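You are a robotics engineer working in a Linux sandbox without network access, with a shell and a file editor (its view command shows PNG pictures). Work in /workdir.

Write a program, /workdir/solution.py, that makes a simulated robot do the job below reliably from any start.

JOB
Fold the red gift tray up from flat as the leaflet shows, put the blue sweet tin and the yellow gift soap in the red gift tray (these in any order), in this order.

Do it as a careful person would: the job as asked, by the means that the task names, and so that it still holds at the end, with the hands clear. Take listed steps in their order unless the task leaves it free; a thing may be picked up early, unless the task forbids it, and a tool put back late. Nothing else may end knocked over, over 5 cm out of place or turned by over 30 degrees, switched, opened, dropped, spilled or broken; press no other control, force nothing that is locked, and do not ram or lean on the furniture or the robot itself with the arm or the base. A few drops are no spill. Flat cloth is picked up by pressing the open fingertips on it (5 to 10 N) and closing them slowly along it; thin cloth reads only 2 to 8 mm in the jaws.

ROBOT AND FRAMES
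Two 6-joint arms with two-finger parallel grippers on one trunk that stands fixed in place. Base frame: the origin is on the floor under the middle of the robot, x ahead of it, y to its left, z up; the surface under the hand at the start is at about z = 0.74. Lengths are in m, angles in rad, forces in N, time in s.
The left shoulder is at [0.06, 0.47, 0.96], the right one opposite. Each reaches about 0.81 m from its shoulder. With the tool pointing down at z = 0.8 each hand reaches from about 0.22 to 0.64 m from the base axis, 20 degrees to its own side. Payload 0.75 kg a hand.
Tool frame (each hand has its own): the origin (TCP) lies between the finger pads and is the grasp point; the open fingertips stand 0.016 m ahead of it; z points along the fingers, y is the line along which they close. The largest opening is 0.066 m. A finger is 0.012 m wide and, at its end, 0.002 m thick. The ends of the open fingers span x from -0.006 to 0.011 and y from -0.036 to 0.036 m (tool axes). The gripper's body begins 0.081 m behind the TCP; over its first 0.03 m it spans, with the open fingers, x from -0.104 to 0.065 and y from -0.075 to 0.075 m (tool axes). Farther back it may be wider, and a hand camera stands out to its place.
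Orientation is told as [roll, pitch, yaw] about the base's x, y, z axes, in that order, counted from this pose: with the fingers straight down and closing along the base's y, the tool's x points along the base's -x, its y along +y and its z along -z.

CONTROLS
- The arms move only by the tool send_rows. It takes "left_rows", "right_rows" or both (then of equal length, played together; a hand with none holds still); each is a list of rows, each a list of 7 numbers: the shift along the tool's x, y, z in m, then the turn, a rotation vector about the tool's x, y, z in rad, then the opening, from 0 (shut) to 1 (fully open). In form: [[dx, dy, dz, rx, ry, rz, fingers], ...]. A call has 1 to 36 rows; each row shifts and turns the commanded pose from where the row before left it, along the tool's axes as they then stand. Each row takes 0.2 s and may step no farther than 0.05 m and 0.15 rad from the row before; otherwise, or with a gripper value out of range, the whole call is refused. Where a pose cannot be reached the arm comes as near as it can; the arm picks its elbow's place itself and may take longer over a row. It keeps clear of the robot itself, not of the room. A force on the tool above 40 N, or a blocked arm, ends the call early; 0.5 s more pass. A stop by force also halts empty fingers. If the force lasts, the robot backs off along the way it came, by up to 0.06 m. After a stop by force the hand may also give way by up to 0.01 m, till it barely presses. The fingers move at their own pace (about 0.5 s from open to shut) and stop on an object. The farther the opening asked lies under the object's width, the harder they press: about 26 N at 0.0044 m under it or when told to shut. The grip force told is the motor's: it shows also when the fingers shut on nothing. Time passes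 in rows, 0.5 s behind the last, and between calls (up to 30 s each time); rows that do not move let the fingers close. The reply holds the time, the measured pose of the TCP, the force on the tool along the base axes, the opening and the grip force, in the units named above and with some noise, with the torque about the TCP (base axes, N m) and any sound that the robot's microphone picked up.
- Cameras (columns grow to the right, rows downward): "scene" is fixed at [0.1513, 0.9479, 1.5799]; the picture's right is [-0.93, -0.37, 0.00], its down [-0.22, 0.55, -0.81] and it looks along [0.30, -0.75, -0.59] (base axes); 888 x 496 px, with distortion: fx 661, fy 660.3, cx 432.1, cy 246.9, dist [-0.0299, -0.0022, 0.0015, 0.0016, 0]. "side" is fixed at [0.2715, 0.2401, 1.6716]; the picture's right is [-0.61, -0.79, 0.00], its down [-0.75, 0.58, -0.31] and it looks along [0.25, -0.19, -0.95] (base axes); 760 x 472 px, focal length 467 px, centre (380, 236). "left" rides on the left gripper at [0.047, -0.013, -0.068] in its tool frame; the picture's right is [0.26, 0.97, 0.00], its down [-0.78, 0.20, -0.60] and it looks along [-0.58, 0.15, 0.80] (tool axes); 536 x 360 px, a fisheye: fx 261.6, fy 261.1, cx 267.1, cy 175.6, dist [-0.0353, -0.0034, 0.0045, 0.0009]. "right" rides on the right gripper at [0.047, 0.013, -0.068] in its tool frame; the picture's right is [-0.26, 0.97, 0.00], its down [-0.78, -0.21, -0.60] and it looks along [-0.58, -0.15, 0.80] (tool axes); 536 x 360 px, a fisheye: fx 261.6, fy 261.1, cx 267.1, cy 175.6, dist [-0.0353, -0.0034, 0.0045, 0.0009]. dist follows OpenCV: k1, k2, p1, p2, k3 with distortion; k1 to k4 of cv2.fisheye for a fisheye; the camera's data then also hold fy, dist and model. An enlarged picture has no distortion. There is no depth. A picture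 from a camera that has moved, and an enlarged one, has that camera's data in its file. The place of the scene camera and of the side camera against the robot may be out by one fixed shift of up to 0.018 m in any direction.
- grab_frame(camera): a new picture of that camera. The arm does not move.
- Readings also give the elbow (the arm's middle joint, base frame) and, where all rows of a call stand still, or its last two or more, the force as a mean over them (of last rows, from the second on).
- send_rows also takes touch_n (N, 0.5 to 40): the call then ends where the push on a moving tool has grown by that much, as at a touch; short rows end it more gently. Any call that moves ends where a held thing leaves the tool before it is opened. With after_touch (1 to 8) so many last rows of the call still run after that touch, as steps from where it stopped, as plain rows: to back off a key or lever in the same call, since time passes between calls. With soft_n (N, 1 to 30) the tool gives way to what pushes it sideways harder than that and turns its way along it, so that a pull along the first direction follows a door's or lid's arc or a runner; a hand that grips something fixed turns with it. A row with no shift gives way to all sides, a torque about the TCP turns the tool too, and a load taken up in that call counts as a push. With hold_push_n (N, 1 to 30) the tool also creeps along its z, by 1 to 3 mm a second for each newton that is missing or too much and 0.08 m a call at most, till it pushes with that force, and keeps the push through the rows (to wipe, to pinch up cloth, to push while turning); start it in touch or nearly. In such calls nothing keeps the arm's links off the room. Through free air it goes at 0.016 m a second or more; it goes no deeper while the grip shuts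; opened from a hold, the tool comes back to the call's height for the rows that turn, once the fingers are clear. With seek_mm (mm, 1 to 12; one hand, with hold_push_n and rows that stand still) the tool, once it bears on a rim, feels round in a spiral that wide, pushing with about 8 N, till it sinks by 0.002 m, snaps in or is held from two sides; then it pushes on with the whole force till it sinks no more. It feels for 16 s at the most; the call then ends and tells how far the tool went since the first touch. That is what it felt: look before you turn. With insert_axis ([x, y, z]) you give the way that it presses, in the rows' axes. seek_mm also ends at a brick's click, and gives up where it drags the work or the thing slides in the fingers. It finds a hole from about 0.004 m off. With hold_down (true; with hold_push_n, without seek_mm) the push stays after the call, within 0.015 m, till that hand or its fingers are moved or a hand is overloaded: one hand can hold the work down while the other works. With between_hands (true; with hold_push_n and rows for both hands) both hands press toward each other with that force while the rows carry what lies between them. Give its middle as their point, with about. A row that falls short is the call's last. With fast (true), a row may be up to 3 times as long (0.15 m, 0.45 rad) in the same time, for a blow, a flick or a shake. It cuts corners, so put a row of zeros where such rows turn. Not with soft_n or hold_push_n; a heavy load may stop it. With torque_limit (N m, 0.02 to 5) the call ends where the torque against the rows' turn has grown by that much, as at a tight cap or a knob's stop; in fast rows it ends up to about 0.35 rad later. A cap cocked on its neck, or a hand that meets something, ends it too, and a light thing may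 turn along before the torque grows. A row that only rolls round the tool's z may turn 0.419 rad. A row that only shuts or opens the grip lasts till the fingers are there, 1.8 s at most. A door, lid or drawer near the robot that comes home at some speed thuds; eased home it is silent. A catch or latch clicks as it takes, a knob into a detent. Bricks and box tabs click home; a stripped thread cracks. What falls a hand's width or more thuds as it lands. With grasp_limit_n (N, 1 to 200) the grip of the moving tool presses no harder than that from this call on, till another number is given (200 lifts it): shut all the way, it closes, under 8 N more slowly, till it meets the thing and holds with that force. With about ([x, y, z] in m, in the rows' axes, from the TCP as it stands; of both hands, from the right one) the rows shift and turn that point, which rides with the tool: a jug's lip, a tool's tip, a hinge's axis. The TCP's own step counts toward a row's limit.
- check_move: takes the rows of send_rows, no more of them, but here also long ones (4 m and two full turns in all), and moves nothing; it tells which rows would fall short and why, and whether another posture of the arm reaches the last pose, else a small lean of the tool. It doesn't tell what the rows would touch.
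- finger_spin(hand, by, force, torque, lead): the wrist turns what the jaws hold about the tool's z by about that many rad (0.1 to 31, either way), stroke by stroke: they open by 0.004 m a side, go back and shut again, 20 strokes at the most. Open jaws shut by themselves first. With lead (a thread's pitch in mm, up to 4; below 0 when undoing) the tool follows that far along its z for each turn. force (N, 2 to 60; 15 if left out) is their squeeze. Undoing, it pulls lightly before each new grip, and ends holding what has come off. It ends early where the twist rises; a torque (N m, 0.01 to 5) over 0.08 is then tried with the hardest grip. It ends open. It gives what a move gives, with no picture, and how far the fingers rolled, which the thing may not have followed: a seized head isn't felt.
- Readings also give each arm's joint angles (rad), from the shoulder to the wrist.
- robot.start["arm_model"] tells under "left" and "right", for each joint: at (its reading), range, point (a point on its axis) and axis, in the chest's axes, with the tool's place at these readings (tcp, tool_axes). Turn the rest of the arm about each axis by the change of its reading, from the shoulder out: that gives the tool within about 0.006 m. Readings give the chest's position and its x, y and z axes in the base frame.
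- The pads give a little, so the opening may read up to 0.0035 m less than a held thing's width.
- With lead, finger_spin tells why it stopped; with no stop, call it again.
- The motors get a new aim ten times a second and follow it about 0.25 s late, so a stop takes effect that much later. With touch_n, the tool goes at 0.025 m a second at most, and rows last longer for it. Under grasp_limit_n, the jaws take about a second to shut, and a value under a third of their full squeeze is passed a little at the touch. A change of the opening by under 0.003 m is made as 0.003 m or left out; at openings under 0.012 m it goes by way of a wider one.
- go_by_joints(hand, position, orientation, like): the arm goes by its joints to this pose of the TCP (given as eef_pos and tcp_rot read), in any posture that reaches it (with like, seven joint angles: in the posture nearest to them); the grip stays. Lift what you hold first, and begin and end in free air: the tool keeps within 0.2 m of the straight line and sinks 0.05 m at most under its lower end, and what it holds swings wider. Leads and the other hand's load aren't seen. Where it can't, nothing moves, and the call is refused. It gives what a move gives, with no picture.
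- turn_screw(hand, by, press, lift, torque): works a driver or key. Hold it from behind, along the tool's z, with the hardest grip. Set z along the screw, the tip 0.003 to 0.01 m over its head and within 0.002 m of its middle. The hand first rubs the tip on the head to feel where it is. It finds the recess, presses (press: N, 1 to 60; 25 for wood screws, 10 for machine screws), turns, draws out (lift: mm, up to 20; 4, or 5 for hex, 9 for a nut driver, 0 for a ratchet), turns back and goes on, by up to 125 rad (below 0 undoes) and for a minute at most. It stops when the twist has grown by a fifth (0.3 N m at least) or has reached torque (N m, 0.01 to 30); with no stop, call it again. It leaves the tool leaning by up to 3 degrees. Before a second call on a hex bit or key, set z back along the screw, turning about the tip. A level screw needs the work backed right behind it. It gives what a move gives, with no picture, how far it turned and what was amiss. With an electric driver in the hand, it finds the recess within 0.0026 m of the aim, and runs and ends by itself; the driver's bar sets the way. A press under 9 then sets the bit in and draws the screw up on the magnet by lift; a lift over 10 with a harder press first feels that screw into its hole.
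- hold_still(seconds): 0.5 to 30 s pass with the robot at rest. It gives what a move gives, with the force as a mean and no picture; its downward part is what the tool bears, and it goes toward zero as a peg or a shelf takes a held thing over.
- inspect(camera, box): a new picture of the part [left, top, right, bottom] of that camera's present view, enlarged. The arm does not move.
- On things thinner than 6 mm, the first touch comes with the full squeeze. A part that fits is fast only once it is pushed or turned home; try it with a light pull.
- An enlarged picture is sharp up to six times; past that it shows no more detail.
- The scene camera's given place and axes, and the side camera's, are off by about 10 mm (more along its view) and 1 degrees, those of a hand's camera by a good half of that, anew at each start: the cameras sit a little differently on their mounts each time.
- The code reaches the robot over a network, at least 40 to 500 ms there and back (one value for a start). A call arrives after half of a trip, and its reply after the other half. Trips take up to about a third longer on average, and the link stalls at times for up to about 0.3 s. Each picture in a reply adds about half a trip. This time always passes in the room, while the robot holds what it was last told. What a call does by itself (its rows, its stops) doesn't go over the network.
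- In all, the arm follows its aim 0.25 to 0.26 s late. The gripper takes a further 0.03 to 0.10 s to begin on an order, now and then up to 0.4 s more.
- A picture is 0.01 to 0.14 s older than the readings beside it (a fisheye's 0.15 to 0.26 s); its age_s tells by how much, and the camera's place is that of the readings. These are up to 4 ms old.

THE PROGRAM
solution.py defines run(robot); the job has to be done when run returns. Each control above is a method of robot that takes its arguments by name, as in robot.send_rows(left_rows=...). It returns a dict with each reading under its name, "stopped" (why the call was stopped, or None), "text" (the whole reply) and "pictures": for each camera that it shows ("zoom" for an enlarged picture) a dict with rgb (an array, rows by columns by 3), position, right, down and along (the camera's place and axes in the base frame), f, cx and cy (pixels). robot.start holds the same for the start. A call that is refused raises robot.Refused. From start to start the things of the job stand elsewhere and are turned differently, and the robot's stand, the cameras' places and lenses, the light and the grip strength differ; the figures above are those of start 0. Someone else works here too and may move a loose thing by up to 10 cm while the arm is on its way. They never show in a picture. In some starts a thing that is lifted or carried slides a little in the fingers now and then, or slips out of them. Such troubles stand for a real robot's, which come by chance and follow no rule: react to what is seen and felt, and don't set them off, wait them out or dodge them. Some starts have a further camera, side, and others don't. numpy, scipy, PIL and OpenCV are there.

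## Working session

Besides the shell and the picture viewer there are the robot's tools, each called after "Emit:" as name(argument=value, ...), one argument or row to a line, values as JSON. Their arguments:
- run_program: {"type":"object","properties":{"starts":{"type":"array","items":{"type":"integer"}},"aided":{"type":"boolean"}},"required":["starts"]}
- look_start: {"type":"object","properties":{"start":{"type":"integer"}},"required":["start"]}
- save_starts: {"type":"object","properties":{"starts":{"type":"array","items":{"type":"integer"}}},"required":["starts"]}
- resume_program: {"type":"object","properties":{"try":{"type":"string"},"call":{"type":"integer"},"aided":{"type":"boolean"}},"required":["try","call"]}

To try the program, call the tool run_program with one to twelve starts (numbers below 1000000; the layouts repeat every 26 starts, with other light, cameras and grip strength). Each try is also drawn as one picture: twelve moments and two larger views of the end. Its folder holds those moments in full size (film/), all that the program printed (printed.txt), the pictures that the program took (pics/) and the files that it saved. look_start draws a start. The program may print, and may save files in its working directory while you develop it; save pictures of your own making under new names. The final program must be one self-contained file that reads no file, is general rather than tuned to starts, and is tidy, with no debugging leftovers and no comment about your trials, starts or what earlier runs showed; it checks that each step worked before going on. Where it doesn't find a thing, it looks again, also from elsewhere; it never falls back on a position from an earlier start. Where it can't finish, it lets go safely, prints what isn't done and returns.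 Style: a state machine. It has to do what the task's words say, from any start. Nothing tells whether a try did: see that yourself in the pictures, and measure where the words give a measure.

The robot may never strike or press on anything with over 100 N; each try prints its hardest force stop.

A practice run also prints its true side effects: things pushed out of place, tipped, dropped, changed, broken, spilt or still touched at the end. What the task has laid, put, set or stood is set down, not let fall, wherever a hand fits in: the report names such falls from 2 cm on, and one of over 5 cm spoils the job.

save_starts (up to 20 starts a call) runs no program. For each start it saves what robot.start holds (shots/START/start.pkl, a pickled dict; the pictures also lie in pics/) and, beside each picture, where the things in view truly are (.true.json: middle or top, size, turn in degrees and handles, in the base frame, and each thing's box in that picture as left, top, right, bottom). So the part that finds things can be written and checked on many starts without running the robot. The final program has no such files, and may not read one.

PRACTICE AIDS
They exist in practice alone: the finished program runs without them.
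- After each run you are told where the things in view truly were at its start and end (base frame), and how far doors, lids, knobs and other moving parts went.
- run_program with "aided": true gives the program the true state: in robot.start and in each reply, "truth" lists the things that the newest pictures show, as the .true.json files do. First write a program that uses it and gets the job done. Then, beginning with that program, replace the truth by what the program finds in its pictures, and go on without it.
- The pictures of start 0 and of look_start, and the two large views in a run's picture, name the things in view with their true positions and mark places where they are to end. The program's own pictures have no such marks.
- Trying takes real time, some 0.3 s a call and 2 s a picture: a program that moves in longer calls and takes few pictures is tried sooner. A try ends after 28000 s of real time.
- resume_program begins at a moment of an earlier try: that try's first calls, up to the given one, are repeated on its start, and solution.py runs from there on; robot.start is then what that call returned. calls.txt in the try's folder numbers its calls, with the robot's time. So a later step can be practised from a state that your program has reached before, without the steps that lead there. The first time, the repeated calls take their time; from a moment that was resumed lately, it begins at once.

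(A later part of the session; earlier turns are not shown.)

```bash
cd /workdir; cat src/a_arm.py
```

```text
"""Folds the red gift tray up from its flat blank and puts the sweet tin and the gift soap in it.

The job is a state machine (class Job). Its hub, 'survey', measures the tray and the two gifts in
fresh pictures and picks the first step that is still open, so every step is checked before the
next one begins, and a step that did not hold is simply done again.
"""
import re
from collections import Counter
from dataclasses import dataclass, replace
from itertools import product

import cv2
import numpy as np
from scipy.optimize import least_squares
from scipy.spatial import cKDTree
from scipy.spatial.transform import Rotation

# ------------------------------------------------------------------------------------ geometry

HANDS = ('left', 'right')
SIDE = {'left': 1, 'right': -1}
OTHER = {'left': 'right', 'right': 'left'}
AHEAD, LEFT, UP = np.eye(3)
TABLE = 0.74
OPEN = 0.066
TIP = np.array([0.0025, 0.0, 0.016])        # middle between the fingertips, in the tool frame
FINGERS_DOWN = np.diag([-1.0, 1.0, -1.0])
DEG = np.pi / 180


class Trouble(Exception):
    """A step cannot go on; the job lets go, looks again and decides anew."""


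def norm(vector):
    return float(np.linalg.norm(vector))


def unit(vector):
    return np.asarray(vector, float) / max(norm(vector), 1e-9)


def polar(angle):
    return np.array([np.cos(angle), np.sin(angle)])


def turned(rotation_vector):
    return cv2.Rodrigues(np.asarray(rotation_vector, float))[0]


def turn_of(matrix):
    return Rotation.from_matrix(matrix).as_rotvec()


def pointing(fingers, closing):
    """The tool's axes for fingers that point one way and close along another."""
    z = unit(fingers)
    y = unit(closing - z * (closing @ z))
    return np.column_stack([np.cross(y, z), y, z])


@dataclass(frozen=True)
class Pose:
    """Where the fingertips are to be, how far apart, and with what force they are to push."""
    tip: np.ndarray
    rot: np.ndarray
    width: float = 0.0
    force: np.ndarray = 0.0

    def but(self, shift=0.0, **changes):
        return replace(self, **{'tip': self.tip + shift, **changes})

    def finger(self, toward):
        """The tip of the finger that lies on the given side."""
        closing = self.rot[:, 1]
        return self.tip + np.sign(closing @ toward) * closing * self.width / 2

    def by_finger(self, toward):
        """This pose, shifted so that the finger on the given side stands where the middle was."""
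        return self.but(self.tip - self.finger(toward))

    def blend(self, other, share):
        return Pose(self.tip + share * (other.tip - self.tip),
                    self.rot @ turned(share * turn_of(self.rot.T @ other.rot)),
                    self.width + share * (other.width - self.width),
                    self.force + share * (other.force - self.force))


class Frame:
    """Axes on the table top: x across the tray, away from the robot; y along it, to the left."""

    def __init__(self, x, y, yaw):
        self.yaw = yaw
        self.origin = np.array([x, y, TABLE])
        self.axes = turned(UP * yaw)
        self.across, self.along = self.axes.T[:2]

    def at(self, x, y, z):
        return self.origin + self.axes @ (x, y, z)

    def local(self, point):
        return (point - self.origin) @ self.axes

    def blend(self, other, share):
        x, y, _ = self.origin + share * (other.origin - self.origin)
        return Frame(x, y, self.yaw + share * (other.yaw - self.yaw))


# ---------------------------------------------------------------------------------------- arms

def box_surface(*spans):
    grid = np.meshgrid(*[np.linspace(a, b, int((b - a) / 0.008) + 2) for a, b in spans])
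    points = np.stack([g.ravel() for g in grid], 1)
    return points[np.any([np.isclose(points[:, i], e) for i, s in enumerate(spans) for e in s], 0)]


GRIPPER_BODY = np.vstack([box_surface((-0.022, 0.022), (-0.075, 0.075), (-0.100, -0.072)),
                          box_surface((0.030, 0.065), (-0.030, 0.030), (-0.100, -0.060)),
                          box_surface((-0.104, -0.020), (-0.028, 0.028), (-0.140, -0.085)),
                          box_surface((-0.035, 0.035), (-0.040, 0.040), (-0.220, -0.100))]) - TIP
FINGER = np.array([(side * (0.006 + 0.29 * min(back, 0.065)), y, -back)
                   for back in np.linspace(0, 0.088, 15) for side in (-1, 0, 1)
                   for y in (0.087 * back, 0.002 + min(0.47 * back, 0.03))])
JOINTS = [0, 1, 3, 4, 5, 6]                             # the third listed joint does not exist
STIFFNESS = np.array([100, 200, 300, 40, 60, 20.0])     # N m / rad
FRICTION_LAG = np.array([3, 15, 8, 5, 5, 4]) * 1e-3     # rad
SAG = np.array([-1, -7, 0, -3, -1, 0]) * 1e-3           # rad


def hand_points(pose):
    finger = FINGER + (0, pose.width / 2, 0)
    return np.vstack([GRIPPER_BODY, finger, finger * (1, -1, 1)]) @ pose.rot.T + pose.tip


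def room_gap(pose):
    """The room between the gripper's body and the table, the leaflet and the robot's stand."""
    x, y, z = (GRIPPER_BODY @ pose.rot.T + pose.tip).T
    return np.min([z - TABLE, np.maximum(x - 0.18, z - 0.86),
                   np.maximum(0.61 + 0.45 * (z - TABLE) - x, np.abs(y) - 0.13)])


class Arm:
    """One arm: its kinematics, the errors of its readings, and what it was last told."""

    def __init__(self, start, hand):
        model = start['arm_model'][hand]
        chest, axes = np.array(start['chest position']), np.array(start['chest axes'])
        self.hand = hand
        self.home = np.array(model['at'])[JOINTS]
        self.limits = np.array(model['range'])[JOINTS].T
        self.points = np.array(model['point'])[JOINTS] @ axes + chest
        self.axes = np.array([unit(a) for a in np.array(model['axis'])[JOINTS] @ axes])
        self.tcp = np.array(model['tcp']) @ axes + chest
        self.rot = Rotation.from_matrix((np.array(model['tool_axes']) @ axes).T).as_matrix()
        self.shoulder = self.points[1]
        self.errors = np.zeros(15)      # joint offsets, base shift, camera shift, camera turn
        self.lead = {way: SAG + way * FRICTION_LAG for way in (1, -1)}
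        self.take(start)
        self.resync()
        self.goal = self.pose
        picture = start['pictures'][hand]
        tcp, rot = self.read
        self.camera_place = (picture['position'] - tcp) @ rot
        self.camera_axes = rot.T @ camera_axes(picture)

    def chain(self, q):
        """The TCP, the tool's axes, and each joint's point and axis."""
        rot, shift, points, axes = np.eye(3), np.zeros(3), [], []
        for point, axis, angle in zip(self.points, self.axes, q - self.home):
            points.append(rot @ point + shift)
            axes.append(rot @ axis)
            rot = rot @ turned(axis * angle)
            shift = points[-1] - rot @ point
        return rot @ self.tcp + shift, rot @ self.rot, np.array(points), np.array(axes)

    def solve(self, tcp, rot, q, offsets=0.0):
        """Joint readings near q that give this TCP, or None."""
        for _ in range(60):
            now, now_rot, points, axes = self.chain(q + offsets)
            miss = np.r_[tcp - now, 0.3 * cv2.Rodrigues(rot @ now_rot.T)[0].ravel()]
            if norm(miss) < 5e-5:
                break
            jacobian = np.vstack([np.cross(axes, now - points).T, 0.3 * axes.T])
            step = jacobian.T @ np.linalg.solve(jacobian @ jacobian.T + 2e-5 * np.eye(6), miss)
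            q = np.clip(q + step * min(1, 0.4 / np.abs(step).max()), *self.limits)
        return q if norm(miss) < 1e-3 else None

    def true_pose(self, q, errors=None):
        errors = self.errors if errors is None else errors
        tcp, rot = self.chain(q + errors[:6])[:2]
        return Pose(tcp + rot @ TIP + errors[6:9], rot)

    def true_camera(self, q, errors=None):
        errors = self.errors if errors is None else errors
        pose = self.true_pose(q, errors)
        return (pose.tip + pose.rot @ (self.camera_place + errors[9:12] - TIP),
                pose.rot @ turned(errors[12:]) @ self.camera_axes)

    def joints_for(self, pose, near=None):
        """Joint readings for a true pose, near the given ones or else with the elbow up."""
        tcp = pose.tip - pose.rot @ TIP - self.errors[6:9]
        if near is None:
            bearing = [np.arctan2(*(p - self.shoulder)[1::-1]) for p in (tcp, self.tcp)]
            near = np.array([self.home[0] + (bearing[0] - bearing[1]) * self.axes[0, 2],
                             0.5, 1.0, 0.0, 1.4, 0.0])
            _, rot, _, axes = self.chain(near)
            rest = rot.T @ pose.rot
            roll = np.arctan2(rest[1, 0] - rest[0, 1], rest[0, 0] + rest[1, 1])
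            near[5] = np.clip(roll * np.sign(axes[5] @ rot[:, 2]), -3, 3)
        return self.solve(tcp, pose.rot, near, self.errors[:6])

    def command_for(self, q, force, sliding):
        """The TCP to ask for, so that the soft joints come to q and push with the force."""
        tcp, rot, points, axes = self.chain(q)
        torques = np.cross(axes, tcp + rot @ TIP - points) @ (force + np.zeros(3))
        lead = (self.lead[1] * (1 + sliding) + self.lead[-1] * (1 - sliding)) / 2
        return self.chain(q + torques / STIFFNESS + lead)[:2]

    def learn_lag(self):
        """After a move through free air: adapts the lead that beats each joint's friction."""
        for way, lead in self.lead.items():
            lead += 0.6 * np.clip(self.q_goal - self.q, -0.01, 0.01) * (self.sliding == way)
            np.clip(lead, SAG + way * FRICTION_LAG - 0.015, SAG + way * FRICTION_LAG + 0.015, lead)

    def take(self, reply):
        def reading(name):
            return np.array(reply[f'{self.hand}_{name}'])
        self.read = (reading('eef_pos'),
                     Rotation.from_euler('xyz', reading('tcp_rot')).as_matrix() @ FINGERS_DOWN)
        q = reading('joint angles')[JOINTS]
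        exact = self.solve(*self.read, q)
        self.q = q if exact is None else exact
        self.width = float(reading('gripper_width'))
        self.torque = reading('torque')

    def resync(self):
        """After a stop the robot takes the pose where it stands as the commanded one."""
        self.command, self.q_goal, self.sliding = self.read, self.q, np.zeros(6)

    def anchor(self):
        """Takes the place that the fingertips have really got to as the goal."""
        self.goal = self.goal.but(tip=self.pose.tip)
        q = self.joints_for(self.goal, self.q)
        self.q_goal = self.q if q is None else q
        return self.goal

    @property
    def pose(self):
        return self.true_pose(self.q).but(width=min(self.width, OPEN))

    def solid(self, pose, q):
        """Points on the hand, and along the forearm."""
        points = self.chain(q)[2]
        return hand_points(pose), np.linspace(points[2], points[4], 12)

    def bulk(self):
        """Balls (x, y, z, radius) that together hold the whole arm."""
        points, pose = self.chain(self.q)[2], self.pose
        joints = [*points[[1, 2, 4]], pose.tip - 0.15 * pose.rot[:, 2]]
        links = np.vstack([np.linspace(a, b, 14) for a, b in zip(joints, joints[1:])])
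        return np.vstack([np.pad(links, ((0, 0), (0, 1)), constant_values=0.065),
                          np.pad(hand_points(pose)[::2], ((0, 0), (0, 1)), constant_values=0.016)])


def arm_gap(one, other):
    (hand, forearm), (other_hand, other_forearm) = one, other
    tree, other_tree = cKDTree(hand), cKDTree(other_hand)
    return min(tree.query(other_hand, distance_upper_bound=0.1)[0].min(),
               tree.query(other_forearm)[0].min() - 0.045,
               other_tree.query(forearm)[0].min() - 0.045)


class Body:
    """Moves both arms along true fingertip poses."""

    def __init__(self, robot):
        self.robot = robot
        self.arms = {hand: Arm(robot.start, hand) for hand in HANDS}
        self.clicks = 0

    def call(self, control, **arguments):
        try:
            reply = getattr(self.robot, control)(**arguments)
        except self.robot.Refused as refusal:
            raise Trouble(f'{control} was refused: {refusal}')
        self.clicks += ''.join(re.findall(r'heard:.*', reply['text'])).count('click')
        if 'left_eef_pos' in reply:
            for arm in self.arms.values():
                arm.take(reply)
        return reply

    def wait(self, seconds):
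        self.call('hold_still', seconds=seconds)

    def margin(self, hand, poses, other=None):
        """How much room is left along these poses; negative where they are out of reach."""
        arm, fellow = self.arms[hand], self.arms[OTHER[hand]]
        q = fellow.q_goal if other is None else fellow.joints_for(other)
        if q is None:
            return -1.0
        obstacle, q, least = fellow.solid(other or fellow.goal, q), None, 0.03
        for pose in poses:
            q = arm.joints_for(pose, q)
            if q is None:
                return -1.0
            least = min(least, arm_gap(arm.solid(pose, q), obstacle), room_gap(pose) + 0.01,
                        0.01 + 0.05 * (arm.limits[1, 5] - abs(q[5])), 0.06 * (q[2] - 0.1))
        return least

    def move(self, paths, step=0.025, turn=0.11, unstick=True, dwell=2, rest=True, **options):
        """Takes each hand through its poses, in rows no longer than step and turn."""
        paths = {hand: [self.arms[hand].goal] + (path if isinstance(path, list) else [path])
                 for hand, path in paths.items()}
        counts = np.max([[int(np.ceil(max(norm(b.tip - a.tip) / step, norm(b.force - a.force) / 6,
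                                          norm(turn_of(a.rot.T @ b.rot)) / turn, 1) - 1e-6))
                          for a, b in zip(path, path[1:])] for path in paths.values()], 0)
        commands, ends = {}, {}
        for hand, path in paths.items():
            arm, commands[hand] = self.arms[hand], []
            q, sliding = arm.q_goal, arm.sliding
            for a, b, count in zip(path, path[1:], counts):
                for share in np.arange(1, count + 1) / count:
                    pose, before = a.blend(b, share), q
                    q = arm.joints_for(pose, q)
                    if q is None:
                        raise Trouble(f'the {hand} hand cannot reach {pose.tip.round(3)}')
                    sliding = np.clip((q - before) / 0.0015, -1, 1) * unstick
                    commands[hand].append((*arm.command_for(q, pose.force, sliding), pose.width))
            commands[hand] += commands[hand][-1:] * dwell
            commands[hand] += [(*arm.command_for(q, pose.force, 0), pose.width)] * rest
            ends[hand] = path[-1], q, sliding
        for hand, end in ends.items():
            arm = self.arms[hand]
            arm.goal, arm.q_goal, arm.sliding = end
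        self.play(commands, options)

    def play(self, commands, options):
        """Sends commanded poses as rows; goes on where a springy hold gave way."""
        total, done = len(next(iter(commands.values()))), 0
        idle = {hand: [(*arm.command, arm.goal.width)] * total for hand, arm in self.arms.items()}
        while done < total:
            rows, sources = {hand: [] for hand in commands}, []
            while done < total:
                steps = {hand: (self.arms[hand].command, path[done])
                         for hand, path in commands.items()}
                parts = 1 + int(max(max(norm(b[0] - a[0]) / 0.049,
                                        norm(turn_of(a[1].T @ b[1])) / 0.149)
                                    for a, b in steps.values()))
                if len(sources) + parts > 36:
                    break
                for hand, ((tcp, rot), (new_tcp, new_rot, width)) in steps.items():
                    twist = turn_of(rot.T @ new_rot) / parts
                    for part in range(parts):
                        shift = (new_tcp - tcp) @ rot @ turned(twist * part) / parts
                        rows[hand].append(np.r_[shift, twist, np.clip(width / OPEN, 0, 1)].tolist())
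                    self.arms[hand].command = new_tcp, new_rot
                sources += [done] * parts
                done += 1
            reply = self.call('send_rows', **{f'{h}_rows': r for h, r in rows.items()}, **options)
            row = re.search(r'stopped in row (\d+)', reply['text'])
            if reply['stopped'] and row and 'held thing' in reply['text']:
                done = max(0, min(sources[int(row.group(1)) - 1], total - 2))
                commands = {**idle, **commands}
                for arm in self.arms.values():
                    arm.command = arm.read
            elif reply['stopped'] or 'out of reach' in reply['text']:
                for hand, arm in self.arms.items():
                    if reply['stopped'] or f'{hand} hand out of reach' in reply['text']:
                        arm.resync()
                    arm.goal, arm.q_goal = arm.pose.but(width=arm.goal.width), arm.q
                raise Trouble(reply['stopped'] or 'a pose was out of reach')

    def grip(self, hand, width, limit=200):
        arm = self.arms[hand]
        arm.goal = arm.goal.but(width=width)
        self.play({hand: [(*arm.command, width)]}, {'grasp_limit_n': limit})
        return arm.width

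    def rise(self, hands, height=0.1):
        """Takes the force off and goes straight up."""
        slack = {hand: self.arms[hand].goal.but(force=0.0) for hand in hands}
        self.move({hand: [pose, above(pose, height)] for hand, pose in slack.items()},
                  dwell=0, rest=False)

    def fly(self, goals, height=0.1):
        """Rises, swings over to each goal along a line in joint space, and comes down on it."""
        paths = {}
        for hand, goal in goals.items():
            arm = self.arms[hand]
            first, last = above(arm.goal, height), above(goal, height)
            start, end = arm.joints_for(first, arm.q_goal), arm.joints_for(last)
            if start is None or end is None:
                raise Trouble(f'the {hand} hand finds no way to {goal.tip.round(3)}')
            paths[hand] = [first]
            for share in np.arange(1, 7) / 6:
                rot = arm.true_pose(start + share * (end - start)).rot
                paths[hand].append(first.blend(last, share).but(rot=rot))
                if arm.joints_for(paths[hand][-1], start + share * (end - start)) is None:
                    paths[hand][-1] = paths[hand][-1].but(
                        tip=arm.true_pose(start + share * (end - start)).tip)
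            paths[hand].append(goal)
        self.move(paths, step=0.04, turn=0.14)
        for hand in goals:
            self.arms[hand].learn_lag()

    def creep(self, goals, lead, tolerance=0.002, axes=(1, 1, 0)):
        """Closes the gap that friction leaves to each goal along the axes, by a lead at most."""
        for _ in range(4):
            misses = {h: (goal.tip - self.arms[h].pose.tip) * axes for h, goal in goals.items()}
            if max(map(norm, misses.values())) < tolerance:
                break
            ahead = {h: self.arms[h].goal.tip + misses[h] - goal.tip for h, goal in goals.items()}
            self.move({h: goal.but(unit(ahead[h]) * min(norm(ahead[h]), lead))
                       for h, goal in goals.items()}, step=0.004, unstick=False, rest=False)

    def land(self, goals, way, force=5):
        """Sets the fingers down; one that is off along the way is lifted and set down anew."""
        aims = goals
        for _ in range(4):
            self.move({hand: aim.but(UP * 0.012) for hand, aim in aims.items()}, step=0.006, dwell=0)
            self.move({hand: aim.but(force=-force * UP) for hand, aim in aims.items()}, step=0.004)
            misses = {hand: (goals[hand].tip - self.arms[hand].pose.tip) @ way for hand in aims}
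            aims = {hand: aims[hand].but(miss * way) for hand, miss in misses.items()
                    if abs(miss) > 0.0016}
            if not aims:
                break


def upright(pose):
    return pose.but(rot=pointing(-UP, pose.rot[:, 1]))


def above(pose, height):
    return pose.but(UP * max(0, TABLE + height - pose.tip[2]), force=0.0)
```

```bash
cd /workdir; cat src/b_vision.py src/b2_cal.py
```

```text
# -------------------------------------------------------------------------------------- vision

def camera_axes(picture):
    return np.column_stack([picture[name] for name in ('right', 'down', 'along')])


class View:
    """A picture with its camera; doubt is how far the camera's place and axes may be off."""

    def __init__(self, picture, place, axes, doubt, balls):
        self.lens, self.place, self.axes, self.doubt = picture, place, axes, doubt
        self.rgb = cv2.GaussianBlur(picture['rgb'].astype(np.float32), (0, 0), 0.7)
        self.size = self.rgb.shape[1::-1]
        self.colours = {}
        self.arms = np.zeros(self.size[::-1], np.uint8)     # where the arms may hide the view
        balls = balls[(balls[:, :3] - place) @ axes[:, 2] > balls[:, 3] + 0.01]
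        radii = picture['f'] * balls[:, 3] / ((balls[:, :3] - place) @ axes[:, 2]) + 4
        for pixel, radius in zip(self.project(balls[:, :3]).astype(int).tolist(), radii):
            cv2.circle(self.arms, pixel, int(radius), 1, -1)

    def project(self, points, nudge=np.zeros(6)):
        """Pixels of points, for the camera shifted and turned by nudge."""
        x, y, z = ((points - self.place - nudge[:3]) @ turned(nudge[3:]) @ self.axes).T
        lens = self.lens
        if lens.get('model') == 'fisheye':
            radius = np.hypot(x, y) + 1e-9
            angle = np.minimum(np.arctan2(radius, z), 1.5)
            scale = angle * np.polyval([*lens['dist'][::-1], 1], angle ** 2) / radius
            x, y = x * scale, y * scale
        else:
            x, y = (np.clip(c / np.maximum(z, 1e-3), -1.3, 1.3) for c in (x, y))
            k1, k2, p1, p2, k3 = lens.get('dist', np.zeros(5))
            r2 = x * x + y * y
            scale = np.polyval([k3, k2, k1, 1], r2)
            x, y = (x * scale + 2 * p1 * x * y + p2 * (r2 + 2 * x * x),
                    y * scale + 2 * p2 * x * y + p1 * (r2 + 2 * y * y))
        return np.stack([lens['cx'] + lens['f'] * x, lens['cy'] + lens.get('fy', lens['f']) * y], -1)

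    def colour(self, name):
        """How far each pixel has the colour (0 to 1), and the evidence for it (-1 to 1).

        The evidence is zero on pixels that are too dark to tell, or may show an arm.
        """
        if name not in self.colours:
            white = np.percentile(self.rgb[::4, ::4].min(-1), 90)
            bright = self.rgb[::4, ::4][self.rgb[::4, ::4].min(-1) >= white].mean(0)
            r, g, b = np.moveaxis(self.rgb / bright, -1, 0)
            strength = {'red': lambda: (r - np.maximum(g, b)) / (r + 0.06) / 0.37,
                        'blue': lambda: np.minimum((b - r) / (b + 0.12) / 0.36,
                                                   (b - g) / (b + 0.12) / 0.15),
                        'cool': lambda: ((b - 0.6 * r) / (r + 0.15) / 0.15
                                         * ((b > 0.3) | (self.arms == 0))),
                        'yellow': lambda: np.minimum((g - b) / (g + 0.12) / 0.24,
                                                     (g / (r + 0.01) - 0.4) / 0.25)}[name]()
            share = np.clip(0.5 + 1.3 * (strength - 1), 0, 1)
            plain = np.maximum(r, np.maximum(g, b)) > np.where(self.arms, 0.4, 0.09)
            self.colours[name] = share, np.where((share > 0.5) | plain, 2 * share - 1, 0)
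        return self.colours[name]


def sample(image, pixels):
    if pixels.size == 0:
        return np.zeros(pixels.shape[:-1])
    return cv2.remap(image.astype(np.float32), pixels.astype(np.float32), None, cv2.INTER_LINEAR)


class Shape:
    """A thing of one colour made of flat faces; found by fitting its outline to pictures.

    With a lid, the first face has no dependable colour and is left out of account.
    """

    def __init__(self, colour, faces, spacing, lid=False):
        self.colour, self.lid, self.points = colour, lid, np.vstack(faces)
        ends = np.cumsum([len(face) for face in faces])
        self.loops = [np.arange(end - len(face), end) for face, end in zip(faces, ends)]
        marks = []
        for loop in self.loops:
            for a, b in zip(loop, np.roll(loop, -1)):
                count = round(norm(self.points[a] - self.points[b]) / spacing)
                if not (lid and np.all(self.points[[a, b], 2] == self.points[0, 2])):
                    marks += [(a, b, (k + 0.5) / count) for k in range(count)]
        self.first, self.second, self.share = map(np.array, zip(*marks))

    def corners(self, state):
        return self.points @ frame_of(state).axes.T + (state['x'], state['y'], TABLE + state['z'])

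    def marks(self, corners, further=0.0):
        """Evenly spaced points on all edges."""
        first = corners[self.first]
        return first + (corners[self.second] - first) * (self.share[:, None] + further)

    def fill(self, size, corners, to_pixels):
        """The silhouette: 1 on the coloured faces, 2 on a lid."""
        mask = np.zeros(size[::-1], np.uint8)
        between = np.linspace(0, 1, 4, endpoint=False)[:, None]
        rims = [corners[loop, None] + between * (corners[np.roll(loop, -1)] - corners[loop])[:, None]
                for loop in self.loops]
        pixels = (to_pixels(np.vstack(rims).reshape(-1, 3)) * 16).astype(np.int32)
        for loop in self.loops[::-1]:
            cv2.fillPoly(mask, [pixels[4 * loop[0]:4 * loop[-1] + 4]],
                         2 if self.lid and loop[0] == 0 else 1, shift=4)
        return mask

    def outline(self, view, corners, nudge):
        """The marks on the silhouette: their numbers, pixels and outward normals."""
        pixels = view.project(self.marks(corners), nudge)
        along = view.project(self.marks(corners, 0.01), nudge) - pixels
        normals = along[:, ::-1] * (1, -1) / (np.linalg.norm(along, axis=1, keepdims=True) + 1e-9)
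        mask = self.fill(view.size, corners, lambda points: view.project(points, nudge)) > 0
        ahead, behind = (sample(mask, pixels[:, None] + normals[:, None] * way).mean(1)
                         for way in ([[2], [4]], [[-2], [-4]]))
        keep = (np.abs(ahead - behind) > 0.7) & np.all(
            (pixels > 5) & (pixels < np.subtract(view.size, 6)), 1)
        return np.flatnonzero(keep), pixels[keep], (normals * np.sign(behind - ahead)[:, None])[keep]

    def edges(self, view, pixels, normals, reach):
        """Along each normal: the offset of the nearest colour edge, if found, if in plain sight."""
        offsets = np.arange(-reach - 2, reach + 2.1, 0.5)
        lines = pixels[:, None] + normals[:, None] * offsets[:, None]
        share, evidence = (sample(image, lines) for image in view.colour(self.colour))
        crossing = ((share[:, 4:-5] >= 0.5) & (share[:, 5:-4] < 0.5)
                    & (evidence[:, :-9] > 0.2) & (evidence[:, 9:] < -0.4))
        best = np.argmin(np.where(crossing, np.abs(offsets[4:-5]), 1e3), 1)
        rows, middle = np.arange(len(pixels)), len(offsets) // 2
        inner, outer = share[rows, best + 4], share[rows, best + 5]
        plain = (np.abs(evidence[:, [middle - 6, middle + 6]]) > 0.3).all(1)
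        return (offsets[best + 4] + 0.5 * (inner - 0.5) / np.maximum(inner - outer, 1e-3),
                crossing[rows, best], plain | crossing[rows, best])

    def aim(self, view, state, reach):
        """The turn of the camera, within reach pixels, that lays the outline on the thing."""
        _, pixels, normals = self.outline(view, self.corners(state), np.zeros(6))
        evidence = view.colour(self.colour)[1]
        shifts = np.array(list(product(np.arange(-reach, reach + 1, 3.0), repeat=2)))[:, None]
        scores = (sample(evidence, pixels - 4 * normals + shifts)
                  - sample(evidence, pixels + 4 * normals + shifts)).sum(1)
        right, down = shifts[np.argmax(scores), 0] / view.lens['f']
        return np.r_[0, 0, 0, view.axes @ (down, -right, 0)]

    def fit(self, views, state, doubts, search=0):
        """Refines the named parts of the state, and the cameras, by the edges in the views."""
        count = len(doubts)
        spread = np.r_[list(doubts.values()), np.repeat([view.doubt for view in views], 3)]
        change = np.zeros(len(spread))
        if search:
            change[count:] = np.concatenate([self.aim(view, state, search) for view in views])

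        def unpack(values):
            return ({**state, **{key: state[key] + v for key, v in zip(doubts, values)}},
                    values[count:].reshape(-1, 6))

        def misses(values):
            trial, nudges = unpack(values)
            marks = self.marks(self.corners(trial))
            return np.concatenate([((view.project(marks[numbers], nudge) - pixels) * normals).sum(1)
                                   for view, nudge, (numbers, pixels, normals)
                                   in zip(views, nudges, targets)])

        for reach in (14, 14, 9, 9, 6, 4, 3, 3):
            trial, nudges = unpack(change)
            targets, seen = [], 0
            for view, nudge in zip(views, nudges):
                numbers, pixels, normals = self.outline(view, self.corners(trial), nudge)
                offsets, found, plain = self.edges(view, pixels, normals, reach)
                targets.append([a[found] for a in (numbers, pixels + normals * offsets[:, None],
                                                   normals)])
                seen += plain.sum()
            miss = misses(change)
            slopes = np.stack([misses(change + 1e-5 * e) - miss
                               for e in np.eye(len(change))], 1) / 1e-5
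            step = np.zeros(len(change))
            for _ in range(4):
                weights = 0.5 / (1 + ((miss + slopes @ step) * 4 / reach) ** 2)
                certainty = slopes.T @ (slopes * weights[:, None]) + np.diag(spread ** -2.0)
                step = -np.linalg.solve(certainty, slopes.T @ (weights * miss) + change / spread ** 2)
            change = change + step
        good = int((np.abs(miss + slopes @ step) < 1.5).sum())
        return Fit(*unpack(change), good, good / max(seen, 1), certainty)

    def covered(self, views, state):
        """For each view, the evidence for the colour on the pixels of the silhouette."""
        corners = self.corners(state)
        return [view.colour(self.colour)[1][self.fill(view.size, corners, view.project) == 1]
                for view in views]

    def overlap(self, views, state):
        return sum(evidence.sum() for evidence in self.covered(views, state))

    def search(self, views, state, yaws):
        """The place and turn on the whole table at which the silhouette matches best."""
        cell, corners = 0.004, self.corners(state)
        level, half = corners[:, 2].mean(), int(np.ptp(corners[:, :2], axis=0).max() / cell * 0.7) + 12
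        xs, ys = np.arange(0.2, 0.76, cell), np.arange(-0.45, 0.55, cell)
        grid = np.stack(np.meshgrid(xs, ys, level, indexing='ij'), -1).reshape(-1, 3)
        maps = [sample(view.colour(self.colour)[1], view.project(grid).reshape(len(xs), -1, 2))
                for view in views]
        best = -np.inf, state
        for yaw in yaws:
            corners, scores = self.corners({**state, 'yaw': yaw}), 0
            for view, evidence in zip(views, maps):
                def on_map(points, eye=view.place):
                    hits = eye + (points - eye) * (eye[2] - level) / (eye[2] - points[:, 2:])
                    return (hits[:, 1::-1] - (state['y'], state['x'])) / cell + half
                mask = self.fill((2 * half + 1,) * 2, corners, on_map)
                inside, ring = mask == 1, cv2.dilate(mask, np.ones((7, 7), np.uint8)) * (mask == 0) > 0
                pattern = inside / (inside.sum() + 10) - ring / (ring.sum() + 10)
                scores = scores + cv2.filter2D(evidence, -1, pattern, borderType=cv2.BORDER_CONSTANT)
            row, column = np.unravel_index(np.argmax(scores), scores.shape)
            if scores[row, column] > best[0]:
                best = scores[row, column], {**state, 'x': xs[row], 'y': ys[column], 'yaw': yaw}
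        return best[1]


@dataclass
class Fit:
    state: dict
    nudges: np.ndarray      # for each view, the shift and turn of its camera
    good: int               # marks that lie on an edge in a picture
    share: float            # ... out of those in plain sight
    certainty: np.ndarray


def frame_of(state):
    return Frame(state['x'], state['y'], state['yaw'])


def prism(outline, height):
    """The top and the sides of an upright prism."""
    low, high = (np.column_stack([outline, np.full(len(outline), z)]) for z in (0, height))
    return [high] + [np.array([low[k - 1], low[k], high[k], high[k - 1]]) for k in range(len(low))]


WALL_HINGE, WALL = 0.071, 0.052             # half the base's width; the height of all walls
EAR_HINGE, END_HINGE = 0.1033, 0.1058       # distances from the middle, along the tray
FLAP_EDGE, CARD = 0.213, 0.0016
WALLS = {'near wall': -1, 'far wall': 1}


class Blank(Shape):
    """The tray: panels that hang on each other by creases. Its state holds each crease's angle."""

    def __init__(self):
        self.panels = {'base': (None, None, None)}      # parent, a point on the crease, its axis
        faces = [[(-71, -105.8), (71, -105.8), (71, 105.8), (-71, 105.8)]]
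        for wall, side in WALLS.items():
            self.panels[wall] = 'base', side * WALL_HINGE * AHEAD, -side * LEFT
            faces.append(np.multiply([(71, -103.3), (123, -103.3), (123, 103.3), (71, 103.3)], (side, 1)))
            for hand, end in SIDE.items():
                self.panels[f'{wall} {hand} ear'] = wall, end * EAR_HINGE * LEFT, end * AHEAD
                faces.append(np.multiply([(72.6, 103.3), (121.4, 103.3), (117.7, 146), (105.4, 169.6),
                                          (76.5, 169.6), (73, 165.5)], (side, end)))
        for hand, end in SIDE.items():
            parent = 'base'
            for part, y0, y1, x0, x1 in (('outer', 105.8, 157.8, 71.4, 71.4),
                                         ('top', 157.8, 162.6, 68.6, 68.4),
                                         ('inner', 162.6, 213.0, 68.4, 65.5)):
                self.panels[f'{hand} {part}'] = parent, end * y0 / 1000 * LEFT, end * AHEAD
                faces.append(np.multiply([(-x0, y0), (x0, y0), (x1, y1), (-x1, y1)], (1, end)))
                parent = f'{hand} {part}'
        self.creases = list(self.panels)[1:]
        super().__init__('red', [np.pad(face, ((0, 0), (0, 1))) / 1000 for face in faces], 0.006)

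    def corners(self, state):
        base = frame_of(state)
        placed, corners = {'base': (base.axes, base.at(0, 0, CARD / 2 + state['z']))}, []
        for (name, (parent, point, axis)), loop in zip(self.panels.items(), self.loops):
            if parent:
                (rot, shift), fold = placed[parent], turned(axis * state[name])
                placed[name] = rot @ fold, shift + rot @ (point - fold @ point)
            corners.append(self.points[loop] @ placed[name][0].T + placed[name][1])
        return np.vstack(corners)


TRAY = Blank()
TIN_HEIGHT, SOAP_HEIGHT, LID_RING = 0.04, 0.032, 0.0212
ROUND = [0.027 * polar(angle) for angle in np.arange(0, 360, 22.5) * DEG]
OBLONG = [(-0.0375, -0.025), (0.0375, -0.025), (0.0375, 0.025), (-0.0375, 0.025)]
TIN, SOAP = 'blue sweet tin', 'yellow gift soap'
# The tin mirrors: its side is blue when seen from afar, its lid when seen from above.
GIFT_SHAPES = {TIN: [Shape('blue', prism(ROUND, TIN_HEIGHT), 0.005, lid=True),
                     Shape('blue', prism(ROUND, TIN_HEIGHT)[:1], 0.004)],
               SOAP: [Shape('yellow', prism(OBLONG, SOAP_HEIGHT), 0.005)]}
GIFT_TOPS = {TIN: ('cool', TIN_HEIGHT), SOAP: ('yellow', SOAP_HEIGHT)}      # as seen beside red


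class Eyes:
    """Takes pictures, and tells from them where the things are."""

    def __init__(self, body):
        self.body = body
        self.scene_nudge = np.zeros(6)
        self.calibrated = False

    def view(self, camera):
        picture = self.body.call('grab_frame', camera=camera)['pictures'][camera]
        balls = np.vstack([arm.bulk() for arm in self.body.arms.values()])
        if camera == 'scene':
            return View(picture, picture['position'] + self.scene_nudge[:3],
                        turned(self.scene_nudge[3:]) @ camera_axes(picture),
                        (0.003, 0.003) if self.calibrated else (0.015, 0.02), balls)
        arm = self.body.arms[camera]
        return View(picture, *arm.true_camera(arm.q),
                    (0.0012, 0.004) if self.calibrated else (0.02, 0.07), balls)

    @staticmethod
    def find_gift(name, views, last=None):
        """The gift's state, or None: anywhere on the table, or else near where it last was."""
        yaws = [0.0] if name == TIN else np.arange(0, 180, 15) * DEG
        doubts = {'x': 0.02, 'y': 0.02, 'yaw': 1e-3 if name == TIN else 0.3}
        fits = []
        for shape in GIFT_SHAPES[name]:
            guess = shape.search(views, last or {'x': 0.45, 'y': 0.0, 'z': 0.0, 'yaw': 0.0}, yaws)
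            for start in [shape.search(views, guess, yaws)] + [last] * bool(last):
                fit = shape.fit(views, start, doubts)
                if fit.good >= 18 and any((evidence > 0).sum() > 0.4 * len(evidence) + 20
                                          for evidence in shape.covered(views, fit.state)):
                    fits.append(fit)
                    break
        return max(fits, key=lambda fit: fit.good * fit.share).state if fits else None

    @staticmethod
    def find_lid(view, near):
        """The tin's state from the gold ring on its lid, which shows from close by even in glare."""
        cell, half = 0.001, 150
        xs, ys = (near[key] + cell * np.arange(-half, half + 1) for key in 'xy')
        grid = np.stack(np.meshgrid(xs, ys, TABLE + TIN_HEIGHT, indexing='ij'), -1).reshape(-1, 3)
        red, _, blue = np.moveaxis(view.rgb, -1, 0)
        gold = sample((red - blue) / (red + blue + 30), view.project(grid).reshape(len(xs), -1, 2))

        def most(angle, *offsets):
            shifts = [(LID_RING + offset) / cell * polar(angle) for offset in offsets]
            return np.max([cv2.warpAffine(gold, np.c_[np.eye(2), s], gold.shape) for s in shifts], 0)

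        ridges = [most(angle, -0.0005, 0, 0.0005) - most(angle, -0.0025, 0.0025)
                  for angle in np.arange(0, 360, 15) * DEG]
        scores = np.percentile(ridges, 25, axis=0)
        row, column = np.unravel_index(np.argmax(scores), scores.shape)
        return {**near, 'x': xs[row], 'y': ys[column]} if scores.max() > 0.02 else None

    @staticmethod
    def find_inside(name, views, tray):
        """The state of a gift whose top shows against the red inside of the tray, or None."""
        colour, height = GIFT_TOPS[name]
        places = np.array([tray.at(x / 1000, y / 1000, height)
                           for x, y in product(range(-45, 46, 5), range(-80, 81, 5))])
        disc = np.array([(x / 1000, y / 1000, 0) for x, y in product(range(-20, 21, 4), repeat=2)
                         if np.hypot(x, y) <= 20])
        points = (places[:, None] + disc).reshape(-1, 3)
        shares = np.mean([sample(view.colour(colour)[0],
                                 view.project(points).reshape(len(places), -1, 2)).mean(1)
                          for view in views], 0)
        x, y, _ = places[np.argmax(shares)]
        return {'x': x, 'y': y, 'z': 0.0, 'yaw': tray.yaw} if shares.max() > 0.35 else None

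    @staticmethod
    def find_tray(views, expected, upright):
        """The tray's place and crease angles, or None; upright names creases that are known."""
        def refine(state):
            known = {crease: 0.0 for crease in TRAY.creases if state[crease] < 9 * DEG}
            known.update({crease: rest * DEG for crease in TRAY.creases for rest in (0, 88)
                          if 'ear' in crease.split() and abs(state[crease] - rest * DEG) < 20 * DEG})
            known.update(dict.fromkeys(upright, 89 * DEG))
            doubts = {crease: 0.01 if crease in known or crease.endswith(('top', 'inner')) else 0.1
                      for crease in TRAY.creases}
            return TRAY.fit(views, {**state, **known}, {'x': 0.02, 'y': 0.02, 'yaw': 0.15, **doubts})

        def choose(state):
            for choices in CREASE_CHOICES:
                if not set(choices[0]) & set(upright):
                    trials = [state] + [{**state, **choice} for choice in choices]
                    scores = [TRAY.overlap(views, trial) - 2 * sum(
                        abs(trial[k] - state[k]) for k in choices[0]) / DEG for trial in trials]
                    state = trials[int(np.argmax(scores))]
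            return state

        def settle(state):
            for _ in range(2):
                state = choose(refine(state).state)
            return refine(state)

        fits = [settle(expected)]
        if fits[0].share < 0.9 or fits[0].good < 150:
            fits.append(settle(TRAY.search(views, expected, np.arange(-85, 90, 5) * DEG)))
        best = max(fits, key=lambda fit: TRAY.overlap(views, fit.state))
        return best if best.share >= 0.7 and best.good >= 60 else None


def end_state(hand, outer, curl):
    return {f'{hand} outer': outer * DEG, f'{hand} top': curl / 2 * DEG,
            f'{hand} inner': curl / 2 * DEG}


LOCKED, SPRUNG = (90, 180), (52, 108)       # an end wall's angle and its curl, in degrees
CREASE_CHOICES = (
    [[{wall: a * DEG} for a in range(0, 121, 10)] for wall in WALLS]
    + [[{f'{wall} {hand} ear': a * DEG} for a in range(0, 121, 15)] for wall in WALLS for hand in HANDS]
    + [[end_state(hand, *end) for end in [*product(range(0, 61, 15), (0, 54, 108)), LOCKED]]
       for hand in HANDS])


# --------------------------------------------------------------------------------- calibration

ARM_DOUBT = np.repeat([0.04, 0.04, 0.005, 0.005, 0.008], 3)     # as Arm.errors
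CAMERA_NOISE = np.repeat([0.0008, 0.002], 3)                    # of one sighting: m, rad


def camera_change(before, after):
    return np.r_[after[0] - before[0], cv2.Rodrigues(after[1] @ before[1].T)[0].ravel()]


def fit_arms(arms, sightings, tray):
    """Each arm's errors and the blank's place that explain where the cameras saw it from."""
    middle = frame_of(tray).origin
    doubts = np.r_[ARM_DOUBT, ARM_DOUBT, 0.02, 0.02, 0.03]
    weights = [np.linalg.cholesky(np.linalg.inv(
        0.3 * np.linalg.inv(fit.certainty) + np.diag((CAMERA_NOISE / 2) ** 2))).T
        for _, _, _, fit in sightings]

    def unpack(values):
        values = values * doubts
        return {'left': values[:15], 'right': values[15:30]}, values[30:]

    def misses(values):
        errors, (x, y, yaw) = unpack(values)
        back, result = turned(-yaw * UP), []
        for (hand, q, view, fit), weight in zip(sightings, weights):
            place, axes = arms[hand].true_camera(q, errors[hand])
            seen = middle + back @ (place - middle - (x, y, 0)), back @ axes
            result.append(weight @ (camera_change((view.place, view.axes), seen) - fit.nudges[0]))
        return np.concatenate(result + [values])

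    solution = least_squares(misses, np.zeros(len(doubts)), loss='soft_l1', f_scale=2.5, max_nfev=25)
    errors, (x, y, yaw) = unpack(solution.x)
    tray = {**tray, 'x': tray['x'] + x, 'y': tray['y'] + y, 'yaw': tray['yaw'] + yaw}
    return errors, tray, np.sqrt(np.mean(solution.fun ** 2))
```

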